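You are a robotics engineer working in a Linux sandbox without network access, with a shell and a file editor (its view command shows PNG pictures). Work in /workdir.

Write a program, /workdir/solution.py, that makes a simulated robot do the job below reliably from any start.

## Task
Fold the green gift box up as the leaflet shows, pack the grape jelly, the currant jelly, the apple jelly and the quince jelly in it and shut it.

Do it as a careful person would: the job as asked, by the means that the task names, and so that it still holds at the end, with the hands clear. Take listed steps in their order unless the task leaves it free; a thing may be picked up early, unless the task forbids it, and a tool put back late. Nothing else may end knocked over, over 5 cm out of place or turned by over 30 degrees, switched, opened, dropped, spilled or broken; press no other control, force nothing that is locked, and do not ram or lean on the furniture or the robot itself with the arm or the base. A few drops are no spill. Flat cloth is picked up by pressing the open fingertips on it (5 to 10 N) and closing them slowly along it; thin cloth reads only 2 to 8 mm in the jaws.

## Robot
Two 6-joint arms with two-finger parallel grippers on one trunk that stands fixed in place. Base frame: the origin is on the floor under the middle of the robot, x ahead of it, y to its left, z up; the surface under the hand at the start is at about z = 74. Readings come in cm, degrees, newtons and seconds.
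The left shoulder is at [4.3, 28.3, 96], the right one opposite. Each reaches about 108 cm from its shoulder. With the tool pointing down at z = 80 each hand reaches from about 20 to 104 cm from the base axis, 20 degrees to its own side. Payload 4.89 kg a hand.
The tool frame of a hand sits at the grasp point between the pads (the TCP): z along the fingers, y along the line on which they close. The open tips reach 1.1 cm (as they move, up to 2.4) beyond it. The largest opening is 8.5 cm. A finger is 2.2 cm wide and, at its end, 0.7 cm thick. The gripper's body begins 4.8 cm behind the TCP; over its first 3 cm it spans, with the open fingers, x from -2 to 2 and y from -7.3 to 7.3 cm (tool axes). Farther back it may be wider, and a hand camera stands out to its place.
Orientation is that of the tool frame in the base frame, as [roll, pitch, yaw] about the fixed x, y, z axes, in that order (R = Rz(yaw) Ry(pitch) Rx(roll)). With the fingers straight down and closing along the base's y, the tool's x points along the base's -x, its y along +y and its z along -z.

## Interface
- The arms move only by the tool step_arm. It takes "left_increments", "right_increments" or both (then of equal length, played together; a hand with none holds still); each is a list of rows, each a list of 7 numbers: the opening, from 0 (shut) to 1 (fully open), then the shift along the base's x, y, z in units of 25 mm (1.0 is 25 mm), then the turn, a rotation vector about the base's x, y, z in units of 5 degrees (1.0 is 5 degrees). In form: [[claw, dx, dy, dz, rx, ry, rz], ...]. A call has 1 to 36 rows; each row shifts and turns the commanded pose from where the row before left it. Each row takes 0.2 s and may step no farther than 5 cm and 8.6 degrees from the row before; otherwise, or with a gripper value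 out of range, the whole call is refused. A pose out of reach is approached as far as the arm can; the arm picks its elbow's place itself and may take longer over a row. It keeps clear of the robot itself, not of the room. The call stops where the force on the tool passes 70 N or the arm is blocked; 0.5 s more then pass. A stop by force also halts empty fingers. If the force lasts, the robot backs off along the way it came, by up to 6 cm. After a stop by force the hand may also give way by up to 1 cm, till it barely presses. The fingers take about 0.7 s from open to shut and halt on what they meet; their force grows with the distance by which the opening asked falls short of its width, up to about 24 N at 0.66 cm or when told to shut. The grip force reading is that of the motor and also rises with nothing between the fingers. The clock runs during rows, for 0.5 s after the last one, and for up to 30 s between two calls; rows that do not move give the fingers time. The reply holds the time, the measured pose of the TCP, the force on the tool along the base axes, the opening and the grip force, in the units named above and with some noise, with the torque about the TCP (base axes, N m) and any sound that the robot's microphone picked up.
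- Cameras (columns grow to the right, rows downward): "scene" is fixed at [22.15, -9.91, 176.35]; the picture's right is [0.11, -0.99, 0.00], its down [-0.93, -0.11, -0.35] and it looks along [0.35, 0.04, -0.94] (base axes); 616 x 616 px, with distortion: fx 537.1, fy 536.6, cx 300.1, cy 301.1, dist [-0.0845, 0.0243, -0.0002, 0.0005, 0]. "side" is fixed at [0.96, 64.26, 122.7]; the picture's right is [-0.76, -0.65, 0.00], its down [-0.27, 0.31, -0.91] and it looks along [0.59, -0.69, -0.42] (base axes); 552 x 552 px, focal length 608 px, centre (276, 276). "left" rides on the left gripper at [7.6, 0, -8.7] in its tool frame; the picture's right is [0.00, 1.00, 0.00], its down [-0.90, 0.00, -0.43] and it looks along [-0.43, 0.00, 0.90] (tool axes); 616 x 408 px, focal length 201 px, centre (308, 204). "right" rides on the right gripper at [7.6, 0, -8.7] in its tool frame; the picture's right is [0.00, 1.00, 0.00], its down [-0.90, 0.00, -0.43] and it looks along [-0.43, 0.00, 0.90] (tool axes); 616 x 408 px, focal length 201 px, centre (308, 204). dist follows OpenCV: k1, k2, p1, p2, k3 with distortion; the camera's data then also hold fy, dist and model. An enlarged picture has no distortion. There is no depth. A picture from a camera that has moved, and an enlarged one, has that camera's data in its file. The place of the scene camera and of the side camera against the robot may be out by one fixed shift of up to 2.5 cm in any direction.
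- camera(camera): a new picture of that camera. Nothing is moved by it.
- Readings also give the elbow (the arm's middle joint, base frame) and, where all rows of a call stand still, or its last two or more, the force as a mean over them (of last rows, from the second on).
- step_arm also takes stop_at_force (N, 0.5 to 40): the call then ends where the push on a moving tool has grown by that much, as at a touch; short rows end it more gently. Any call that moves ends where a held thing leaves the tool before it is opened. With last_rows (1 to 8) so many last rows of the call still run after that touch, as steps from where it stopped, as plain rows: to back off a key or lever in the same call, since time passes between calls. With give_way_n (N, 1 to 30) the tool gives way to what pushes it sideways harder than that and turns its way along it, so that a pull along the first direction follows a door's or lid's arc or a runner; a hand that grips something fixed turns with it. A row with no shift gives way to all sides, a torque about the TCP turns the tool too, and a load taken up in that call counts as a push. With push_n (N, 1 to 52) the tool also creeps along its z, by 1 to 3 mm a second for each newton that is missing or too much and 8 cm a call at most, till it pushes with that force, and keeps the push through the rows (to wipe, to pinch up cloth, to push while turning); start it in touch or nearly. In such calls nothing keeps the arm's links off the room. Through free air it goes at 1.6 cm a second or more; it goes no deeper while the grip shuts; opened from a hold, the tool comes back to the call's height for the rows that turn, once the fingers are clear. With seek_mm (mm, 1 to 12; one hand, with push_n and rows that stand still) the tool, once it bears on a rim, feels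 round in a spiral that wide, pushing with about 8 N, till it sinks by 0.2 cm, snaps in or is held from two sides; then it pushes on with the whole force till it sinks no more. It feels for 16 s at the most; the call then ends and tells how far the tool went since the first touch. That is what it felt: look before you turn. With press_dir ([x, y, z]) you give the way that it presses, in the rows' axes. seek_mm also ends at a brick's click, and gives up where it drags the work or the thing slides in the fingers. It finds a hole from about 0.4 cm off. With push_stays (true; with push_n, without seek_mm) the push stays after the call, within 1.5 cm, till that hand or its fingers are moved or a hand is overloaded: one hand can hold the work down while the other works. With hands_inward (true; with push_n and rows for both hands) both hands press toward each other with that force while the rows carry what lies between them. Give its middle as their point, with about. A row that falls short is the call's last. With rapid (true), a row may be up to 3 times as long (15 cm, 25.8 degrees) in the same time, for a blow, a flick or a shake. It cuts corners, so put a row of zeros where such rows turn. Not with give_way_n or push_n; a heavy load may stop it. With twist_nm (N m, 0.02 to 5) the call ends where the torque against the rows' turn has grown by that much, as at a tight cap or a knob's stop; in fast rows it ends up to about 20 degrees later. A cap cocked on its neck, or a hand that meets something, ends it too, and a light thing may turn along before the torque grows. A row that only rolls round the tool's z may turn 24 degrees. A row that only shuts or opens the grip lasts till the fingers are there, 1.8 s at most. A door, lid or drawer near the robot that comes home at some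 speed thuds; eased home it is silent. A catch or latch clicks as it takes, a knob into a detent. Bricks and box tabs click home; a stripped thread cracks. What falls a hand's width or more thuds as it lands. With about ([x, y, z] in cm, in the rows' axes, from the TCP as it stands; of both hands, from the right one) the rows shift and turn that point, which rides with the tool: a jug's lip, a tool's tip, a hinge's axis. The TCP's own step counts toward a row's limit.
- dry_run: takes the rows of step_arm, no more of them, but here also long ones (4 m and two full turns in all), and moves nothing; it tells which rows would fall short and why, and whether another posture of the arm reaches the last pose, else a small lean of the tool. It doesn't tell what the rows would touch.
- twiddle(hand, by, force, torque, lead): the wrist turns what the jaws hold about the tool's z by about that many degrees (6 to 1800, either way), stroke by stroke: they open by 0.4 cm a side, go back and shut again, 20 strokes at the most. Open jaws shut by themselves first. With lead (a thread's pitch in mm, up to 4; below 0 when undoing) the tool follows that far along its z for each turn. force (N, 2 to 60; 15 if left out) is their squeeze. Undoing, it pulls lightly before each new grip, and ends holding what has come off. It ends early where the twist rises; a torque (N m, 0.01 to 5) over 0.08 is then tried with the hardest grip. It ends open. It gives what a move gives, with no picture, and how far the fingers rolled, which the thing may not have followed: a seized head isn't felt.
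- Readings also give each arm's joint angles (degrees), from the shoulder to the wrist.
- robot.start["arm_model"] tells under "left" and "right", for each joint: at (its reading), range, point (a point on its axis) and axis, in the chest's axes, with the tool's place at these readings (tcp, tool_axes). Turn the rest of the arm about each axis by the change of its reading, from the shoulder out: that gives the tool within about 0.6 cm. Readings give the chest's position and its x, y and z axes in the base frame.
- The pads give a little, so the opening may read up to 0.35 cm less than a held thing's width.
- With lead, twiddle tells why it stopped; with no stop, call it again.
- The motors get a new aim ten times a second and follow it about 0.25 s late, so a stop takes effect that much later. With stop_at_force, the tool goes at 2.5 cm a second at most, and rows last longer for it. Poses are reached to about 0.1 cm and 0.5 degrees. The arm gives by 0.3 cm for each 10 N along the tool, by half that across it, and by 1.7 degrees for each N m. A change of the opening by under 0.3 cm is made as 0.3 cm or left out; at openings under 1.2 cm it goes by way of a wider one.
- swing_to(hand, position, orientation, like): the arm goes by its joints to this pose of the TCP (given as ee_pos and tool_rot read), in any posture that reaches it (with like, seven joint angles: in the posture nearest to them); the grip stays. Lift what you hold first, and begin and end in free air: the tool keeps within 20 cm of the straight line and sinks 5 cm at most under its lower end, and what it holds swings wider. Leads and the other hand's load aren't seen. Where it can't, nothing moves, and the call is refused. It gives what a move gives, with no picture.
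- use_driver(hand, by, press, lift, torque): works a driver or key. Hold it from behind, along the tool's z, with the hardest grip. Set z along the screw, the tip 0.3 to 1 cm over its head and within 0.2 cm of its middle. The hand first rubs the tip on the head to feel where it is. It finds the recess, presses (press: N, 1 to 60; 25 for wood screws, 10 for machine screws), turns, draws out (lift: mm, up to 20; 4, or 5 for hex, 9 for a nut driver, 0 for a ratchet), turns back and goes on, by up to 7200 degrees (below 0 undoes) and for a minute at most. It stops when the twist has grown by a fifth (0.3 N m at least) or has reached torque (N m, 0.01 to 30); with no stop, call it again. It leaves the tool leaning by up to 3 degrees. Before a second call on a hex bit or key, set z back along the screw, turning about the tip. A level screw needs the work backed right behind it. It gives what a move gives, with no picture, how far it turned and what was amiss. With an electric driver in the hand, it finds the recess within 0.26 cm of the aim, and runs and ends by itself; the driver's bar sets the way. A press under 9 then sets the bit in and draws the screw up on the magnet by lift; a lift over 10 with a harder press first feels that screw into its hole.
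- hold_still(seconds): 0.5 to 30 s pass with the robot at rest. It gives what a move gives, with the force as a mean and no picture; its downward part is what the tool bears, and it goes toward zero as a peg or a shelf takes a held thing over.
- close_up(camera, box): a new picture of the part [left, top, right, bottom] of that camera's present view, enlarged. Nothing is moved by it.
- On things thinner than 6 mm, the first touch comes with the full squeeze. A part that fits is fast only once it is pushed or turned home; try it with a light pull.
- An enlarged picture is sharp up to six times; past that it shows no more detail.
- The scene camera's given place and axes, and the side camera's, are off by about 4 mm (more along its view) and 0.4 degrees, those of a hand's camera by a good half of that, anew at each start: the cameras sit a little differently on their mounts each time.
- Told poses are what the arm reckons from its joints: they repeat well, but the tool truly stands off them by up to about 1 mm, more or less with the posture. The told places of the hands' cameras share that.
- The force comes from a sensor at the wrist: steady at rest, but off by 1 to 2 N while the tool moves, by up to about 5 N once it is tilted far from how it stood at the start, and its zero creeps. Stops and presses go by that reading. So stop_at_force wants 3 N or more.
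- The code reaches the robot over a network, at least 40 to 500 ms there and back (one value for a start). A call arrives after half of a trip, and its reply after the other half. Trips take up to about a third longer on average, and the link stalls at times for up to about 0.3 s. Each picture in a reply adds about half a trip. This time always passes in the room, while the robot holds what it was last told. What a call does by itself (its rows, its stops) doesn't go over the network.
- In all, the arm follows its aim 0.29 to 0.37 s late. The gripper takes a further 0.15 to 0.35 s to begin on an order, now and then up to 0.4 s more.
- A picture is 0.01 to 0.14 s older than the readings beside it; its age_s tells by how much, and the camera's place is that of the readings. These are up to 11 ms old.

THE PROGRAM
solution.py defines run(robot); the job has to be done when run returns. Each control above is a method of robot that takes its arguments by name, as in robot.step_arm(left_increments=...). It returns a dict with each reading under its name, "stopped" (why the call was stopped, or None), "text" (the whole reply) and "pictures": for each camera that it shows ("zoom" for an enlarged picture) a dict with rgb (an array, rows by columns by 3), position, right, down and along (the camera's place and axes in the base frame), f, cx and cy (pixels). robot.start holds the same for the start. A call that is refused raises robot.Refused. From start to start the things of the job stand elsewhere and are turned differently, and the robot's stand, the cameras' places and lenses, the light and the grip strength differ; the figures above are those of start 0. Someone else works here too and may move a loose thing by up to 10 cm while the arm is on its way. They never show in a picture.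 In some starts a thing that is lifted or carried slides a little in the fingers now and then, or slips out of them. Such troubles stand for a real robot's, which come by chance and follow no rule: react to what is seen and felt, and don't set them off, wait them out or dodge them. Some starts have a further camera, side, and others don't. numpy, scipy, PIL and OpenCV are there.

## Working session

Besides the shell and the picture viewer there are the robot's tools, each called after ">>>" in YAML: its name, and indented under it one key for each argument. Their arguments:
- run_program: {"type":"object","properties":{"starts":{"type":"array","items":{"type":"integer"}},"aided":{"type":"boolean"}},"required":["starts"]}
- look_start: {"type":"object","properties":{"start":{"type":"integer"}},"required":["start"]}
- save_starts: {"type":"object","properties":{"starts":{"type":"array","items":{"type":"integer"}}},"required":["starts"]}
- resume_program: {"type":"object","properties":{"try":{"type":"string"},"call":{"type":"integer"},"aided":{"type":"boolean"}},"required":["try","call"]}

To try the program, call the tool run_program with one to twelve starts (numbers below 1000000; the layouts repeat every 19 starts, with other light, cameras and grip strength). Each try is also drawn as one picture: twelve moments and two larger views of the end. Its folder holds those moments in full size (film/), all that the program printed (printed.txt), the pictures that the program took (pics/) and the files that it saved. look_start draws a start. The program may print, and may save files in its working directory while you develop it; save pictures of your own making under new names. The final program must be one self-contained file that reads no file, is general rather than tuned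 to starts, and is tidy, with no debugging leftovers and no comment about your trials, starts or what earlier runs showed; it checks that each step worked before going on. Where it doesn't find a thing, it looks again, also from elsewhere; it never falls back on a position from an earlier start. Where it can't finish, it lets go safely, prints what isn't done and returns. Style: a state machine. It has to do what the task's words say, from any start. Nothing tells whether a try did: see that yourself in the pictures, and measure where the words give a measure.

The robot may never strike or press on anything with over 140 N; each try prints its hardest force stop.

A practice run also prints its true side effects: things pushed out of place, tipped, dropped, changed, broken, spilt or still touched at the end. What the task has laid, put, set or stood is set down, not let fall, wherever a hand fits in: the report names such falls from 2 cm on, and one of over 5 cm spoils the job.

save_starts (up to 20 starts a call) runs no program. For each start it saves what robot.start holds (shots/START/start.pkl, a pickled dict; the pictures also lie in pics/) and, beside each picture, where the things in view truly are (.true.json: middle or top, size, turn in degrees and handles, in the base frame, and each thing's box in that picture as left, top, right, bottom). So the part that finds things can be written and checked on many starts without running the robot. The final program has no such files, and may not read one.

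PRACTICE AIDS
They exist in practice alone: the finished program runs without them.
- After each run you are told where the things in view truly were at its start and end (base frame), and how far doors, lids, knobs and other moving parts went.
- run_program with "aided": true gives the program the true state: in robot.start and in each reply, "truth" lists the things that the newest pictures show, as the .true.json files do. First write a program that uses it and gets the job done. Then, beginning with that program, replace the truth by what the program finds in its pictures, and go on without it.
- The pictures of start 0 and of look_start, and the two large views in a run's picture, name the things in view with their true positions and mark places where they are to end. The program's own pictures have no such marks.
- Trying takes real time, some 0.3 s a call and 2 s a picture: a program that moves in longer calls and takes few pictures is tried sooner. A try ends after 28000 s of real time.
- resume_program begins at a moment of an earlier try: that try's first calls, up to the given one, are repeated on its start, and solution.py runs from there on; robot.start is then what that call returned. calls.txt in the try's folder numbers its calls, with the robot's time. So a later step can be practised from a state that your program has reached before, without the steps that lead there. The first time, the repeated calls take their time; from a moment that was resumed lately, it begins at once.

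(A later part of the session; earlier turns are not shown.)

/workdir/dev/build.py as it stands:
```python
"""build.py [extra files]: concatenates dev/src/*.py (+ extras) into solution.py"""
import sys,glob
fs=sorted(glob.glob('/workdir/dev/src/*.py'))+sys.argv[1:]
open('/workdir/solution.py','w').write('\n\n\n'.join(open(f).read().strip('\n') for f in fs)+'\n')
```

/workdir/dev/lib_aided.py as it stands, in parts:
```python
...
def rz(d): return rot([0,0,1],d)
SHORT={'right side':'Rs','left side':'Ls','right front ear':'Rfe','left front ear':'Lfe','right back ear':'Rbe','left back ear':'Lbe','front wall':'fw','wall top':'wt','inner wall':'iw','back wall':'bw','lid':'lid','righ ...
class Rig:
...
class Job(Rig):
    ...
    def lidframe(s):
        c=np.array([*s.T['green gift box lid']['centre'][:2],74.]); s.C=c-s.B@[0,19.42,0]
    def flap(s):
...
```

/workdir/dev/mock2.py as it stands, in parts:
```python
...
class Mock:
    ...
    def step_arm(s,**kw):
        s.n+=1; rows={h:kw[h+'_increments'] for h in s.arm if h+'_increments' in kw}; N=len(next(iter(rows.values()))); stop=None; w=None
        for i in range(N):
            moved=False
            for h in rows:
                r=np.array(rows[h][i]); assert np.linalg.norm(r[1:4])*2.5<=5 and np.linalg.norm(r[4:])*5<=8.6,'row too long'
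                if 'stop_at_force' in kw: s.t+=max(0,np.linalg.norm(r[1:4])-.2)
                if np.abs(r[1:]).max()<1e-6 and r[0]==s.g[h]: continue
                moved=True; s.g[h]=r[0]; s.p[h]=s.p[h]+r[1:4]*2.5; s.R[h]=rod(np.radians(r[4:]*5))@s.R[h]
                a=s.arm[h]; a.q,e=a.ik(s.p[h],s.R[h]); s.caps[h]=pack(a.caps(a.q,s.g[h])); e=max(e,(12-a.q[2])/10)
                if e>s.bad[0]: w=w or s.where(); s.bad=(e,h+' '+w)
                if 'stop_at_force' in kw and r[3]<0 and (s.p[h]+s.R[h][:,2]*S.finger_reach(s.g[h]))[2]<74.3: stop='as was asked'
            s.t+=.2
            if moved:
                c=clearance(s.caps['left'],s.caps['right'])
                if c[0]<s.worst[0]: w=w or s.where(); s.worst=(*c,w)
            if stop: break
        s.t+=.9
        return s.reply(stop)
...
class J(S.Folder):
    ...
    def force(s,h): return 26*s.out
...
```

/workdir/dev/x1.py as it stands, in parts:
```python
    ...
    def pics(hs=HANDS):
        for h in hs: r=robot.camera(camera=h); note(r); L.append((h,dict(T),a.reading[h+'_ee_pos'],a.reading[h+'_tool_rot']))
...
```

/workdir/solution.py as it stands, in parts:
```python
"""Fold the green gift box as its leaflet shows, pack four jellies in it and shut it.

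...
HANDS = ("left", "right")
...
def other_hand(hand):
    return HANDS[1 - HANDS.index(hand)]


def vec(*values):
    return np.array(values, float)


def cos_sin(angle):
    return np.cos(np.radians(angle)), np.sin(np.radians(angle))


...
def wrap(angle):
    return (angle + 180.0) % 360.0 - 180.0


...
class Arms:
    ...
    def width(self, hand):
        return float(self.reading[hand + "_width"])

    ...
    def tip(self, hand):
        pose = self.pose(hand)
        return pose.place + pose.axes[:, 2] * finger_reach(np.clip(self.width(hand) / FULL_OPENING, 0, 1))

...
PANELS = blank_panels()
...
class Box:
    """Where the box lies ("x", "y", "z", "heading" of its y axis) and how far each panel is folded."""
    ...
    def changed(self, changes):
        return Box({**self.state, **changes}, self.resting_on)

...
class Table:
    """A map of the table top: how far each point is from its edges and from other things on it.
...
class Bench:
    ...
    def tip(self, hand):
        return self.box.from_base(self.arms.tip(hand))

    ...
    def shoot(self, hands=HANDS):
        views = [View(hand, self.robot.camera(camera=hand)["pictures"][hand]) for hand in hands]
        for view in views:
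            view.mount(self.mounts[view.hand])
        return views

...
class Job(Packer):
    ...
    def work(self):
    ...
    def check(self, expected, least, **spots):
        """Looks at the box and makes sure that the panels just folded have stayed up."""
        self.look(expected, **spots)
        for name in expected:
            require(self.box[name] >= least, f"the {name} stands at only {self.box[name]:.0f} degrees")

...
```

```bash
cd /workdir/dev && cat > debug.py <<'EOF'
# ======== dev only
import builtins, pickle, traceback, time, zlib, base64
np.set_printoptions(precision=2, suppress=True, linewidth=200)
STOP_AT = globals().get('STOP_AT'); RESUME = globals().get('RESUME')
def log(*a):
    with open('log.txt', 'a') as f: builtins.print(*a, file=f)
def print(*a): log('PRINT', *a); builtins.print(*[str(x)[:150] for x in a])
class Spy:
    def __init__(s, r):
        s.r, s.Refused, s.start, s.n, s.T, s.seen, s.t, s.pics = r, r.Refused, r.start, 0, {}, {}, 0, []; s.note(r.start)
    def note(s, r):
        for t in r.get('truth') or []: s.T[t['name']] = t; s.seen[t['name']] = s.n
        s.t = r.get('time', s.t)
    def __getattr__(s, k):
        def call(**kw):
            r = getattr(s.r, k)(**kw); s.n += 1; s.note(r)
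            if k == 'camera': s.pics.append((kw['camera'], s.n))
            st = r.get('stopped')
            if st and 'as was asked' not in st: log('   !', s.n, st[:110])
            if r.get('heard'): log('   heard', s.n, r['heard'])
            return r
        return call
class Stop(Exception): pass
def true_state(spy, box):
    T = spy.T; b = T.get('green gift box'); out = {}
    if not b: return out
    h = wrap(b['yaw'] + 90); out = dict(x=b['centre'][0], y=b['centre'][1], heading=h)
    right = 'near' if np.cos(np.radians(b['yaw'])) < 0 else 'far'; left = 'far' if right == 'near' else 'near'
    for k, t in T.items():
        if k.startswith('green gift box ') and 'now' in t:
            n = k[15:].replace('right', right).replace('left', left).replace('lid wing', 'wing').replace('lid flap', 'flap')
            out[n] = t['now']; out['age ' + n] = spy.n - spy.seen[k]
    if b.get('tilt', 0) > 5 and 'green gift box lid' in T:
        c, s = cos_sin(h); out['x'], out['y'] = vec(*T['green gift box lid']['centre'][:2]) - 19.42 * vec(c, s)
    return out
def short(n): return ''.join(w[0] for w in n.split()) if ' ' in n else n
class Debug(Job):
    def __init__(s, robot):
        super().__init__(robot); s.obs = []; s.saved = {}; s.t0 = time.time()
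        for k, f in list(s.states.items()): s.states[k] = s.wrapped(k, f)
        if RESUME:
            st = pickle.loads(zlib.decompress(base64.b64decode(RESUME)))
            s.box = Box(st['box']); s.mounts = st['mounts']; s.jars = st['jars']; s.table = Table.__new__(Table); s.table.__dict__ = st['table']
            for h in HANDS: s.arms.aim[h] = s.arms.aim[h]._replace(grip=st['grip'][h])
            for k in list(s.states):
                if k == st['state']: break
                del s.states[k]
            s.views = s.shoot()
    def wrapped(s, k, f):
        def g():
            log(f'== {k} call {s.robot.n} t={s.robot.t} real {time.time()-s.t0:.0f}')
            if s.table:
                s.saved[s.robot.n] = dict(state=k, box=dict(s.box.state), mounts=dict(s.mounts), jars=dict(s.jars), table=s.table.__dict__, grip={h: s.arms.aim[h].grip for h in HANDS})
                pickle.dump(s.saved, open('saved.pkl', 'wb'))
            if STOP_AT and STOP_AT in k: raise Stop()
            f()
        return g
    def record(s, **kw):
        s.obs.append(dict(pics=s.robot.pics[-2:], mounts=dict(s.mounts), T=dict(s.robot.T), state=s.state, **kw)); pickle.dump(s.obs, open('obs.pkl', 'wb'))
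    def observe(s, expected=None):
        before = s.box.changed(expected or {}); t = time.process_time(); super().observe(expected); t = time.process_time() - t
        T = true_state(s.robot, s.box); b = s.box
        s.record(before=dict(before.state), on=b.resting_on, doubtful=list(expected or ()), after=dict(b.state), true=T)
        txt = f"  obs{len(s.obs)-1} c{s.robot.n} ({b['x']:.1f},{b['y']:.1f},{b['heading']:.0f})"
        if T: txt += f" e({b['x']-T['x']:.2f},{b['y']-T['y']:.2f},{wrap(b['heading']-T['heading']):.1f})"
        for n in PANELS:
            off = n in T and abs(b[n] - T[n]) > 6 and T['age ' + n] < 3
            if n in (expected or ()) or off: txt += f" {short(n)}={b[n]:.0f}" + (f"/{T[n]:.0f}{'?' if T['age '+n] > 2 else ''}" if n in T else '')
        log(txt + (f' cpu{t:.1f}' if t > 2.5 else ''))
    def sight_jar(s, hand, name, place):
        r = super().sight_jar(hand, name, place); t = s.robot.T.get(name + ' jelly')
        s.record(jar=name, place=place, seen=r)
        log(f'  sight{len(s.obs)-1} c{s.robot.n}', hand, name, r, t and (t['centre'], t.get('tilt'))); return r
    def survey(s):
        super().survey(); s.record(survey=True, allpics=list(s.robot.pics))
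        log('  z', round(s.box['z'], 2), 'edges', [(round(float(s.table.centre @ o + d), 1), o[:2]) for o, d in s.table.edges],
            {k[0]: (p[:2].round(1).tolist(), k + ' jelly' in s.robot.T and round(float(np.linalg.norm(p[:2] - s.robot.T[k + ' jelly']['centre'][:2])), 1)) for k, p in s.jars.items()})
    def drag(s, goal): log(f"  drag to ({goal['x']:.1f},{goal['y']:.1f},{goal['heading']:.0f})"); super().drag(goal)
    def show(s, tag, h): log(f'    {tag} c{s.robot.n} tip', s.tip(h), 'F', s.force(h).round(1), 'Fo', s.force(other_hand(h)).round(1), 'w', s.arms.width(h))
    def lift_panel(s, hand, *a): super().lift_panel(hand, *a); s.show('lifted', hand)
    def pinch(s, hand, *a):
        try: super().pinch(hand, *a)
        finally: s.show('pinch', hand)
    def press(s, hand, f):
        super().press(hand, f)
        if f in (22, 15): s.show('press', hand)
def run(robot):
    j = Debug(Spy(robot))
    try: j.work()
    except Stop: pass
    except Exception: log(traceback.format_exc()[-900:]); builtins.print('ERR')
    log(f'end call {j.robot.n} t={j.robot.t} real {time.time()-j.t0:.0f}')
EOF
cat > mk.py <<'EOF'
"""mk.py [stop=TEXT] [resume=RUN:CALL] [extra=FILE]: builds solution.py with the debug wrapper"""
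import sys,glob,pickle,zlib,base64,numpy as np
o=dict(a.split('=') for a in sys.argv[1:]); head=''
if 'stop' in o: head+=f"STOP_AT={o['stop']!r}\n"
if 'resume' in o:
    r,c=o['resume'].split(':'); st=pickle.load(open(glob.glob(f'/workdir/runs/{r}')[0]+'/saved.pkl','rb'))[int(c)]
    st['table']=dict(st['table'],distance=st['table']['distance'].astype(np.float16))
    head+=f"RESUME={base64.b64encode(zlib.compress(pickle.dumps(st)))!r}\n"; print(st['state'])
src='\n\n\n'.join(open(f).read().strip('\n') for f in sorted(glob.glob('/workdir/dev/src/*.py')))
open('/workdir/solution.py','w').write(src+'\n\n\n'+head+open('/workdir/dev/debug.py').read()+(open(o['extra']).read() if 'extra' in o else ''))
EOF
cat > logs.sh <<'EOF'
#!/bin/bash
# logs.sh [run prefix] [width] [grep]
p=${1:-$(ls /workdir/runs | tail -1 | cut -c1-3)}
for d in /workdir/runs/$p*; do echo "#### $(basename $d)"; grep -E "${3:-.}" $d/log.txt | cut -c1-${2:-200}; done
EOF
chmod +x logs.sh; python mk.py stop=near; python - <<'EOF'
import sys; sys.path.insert(0,'/workdir'); import solution
EOF
```

```text
(no output)
```

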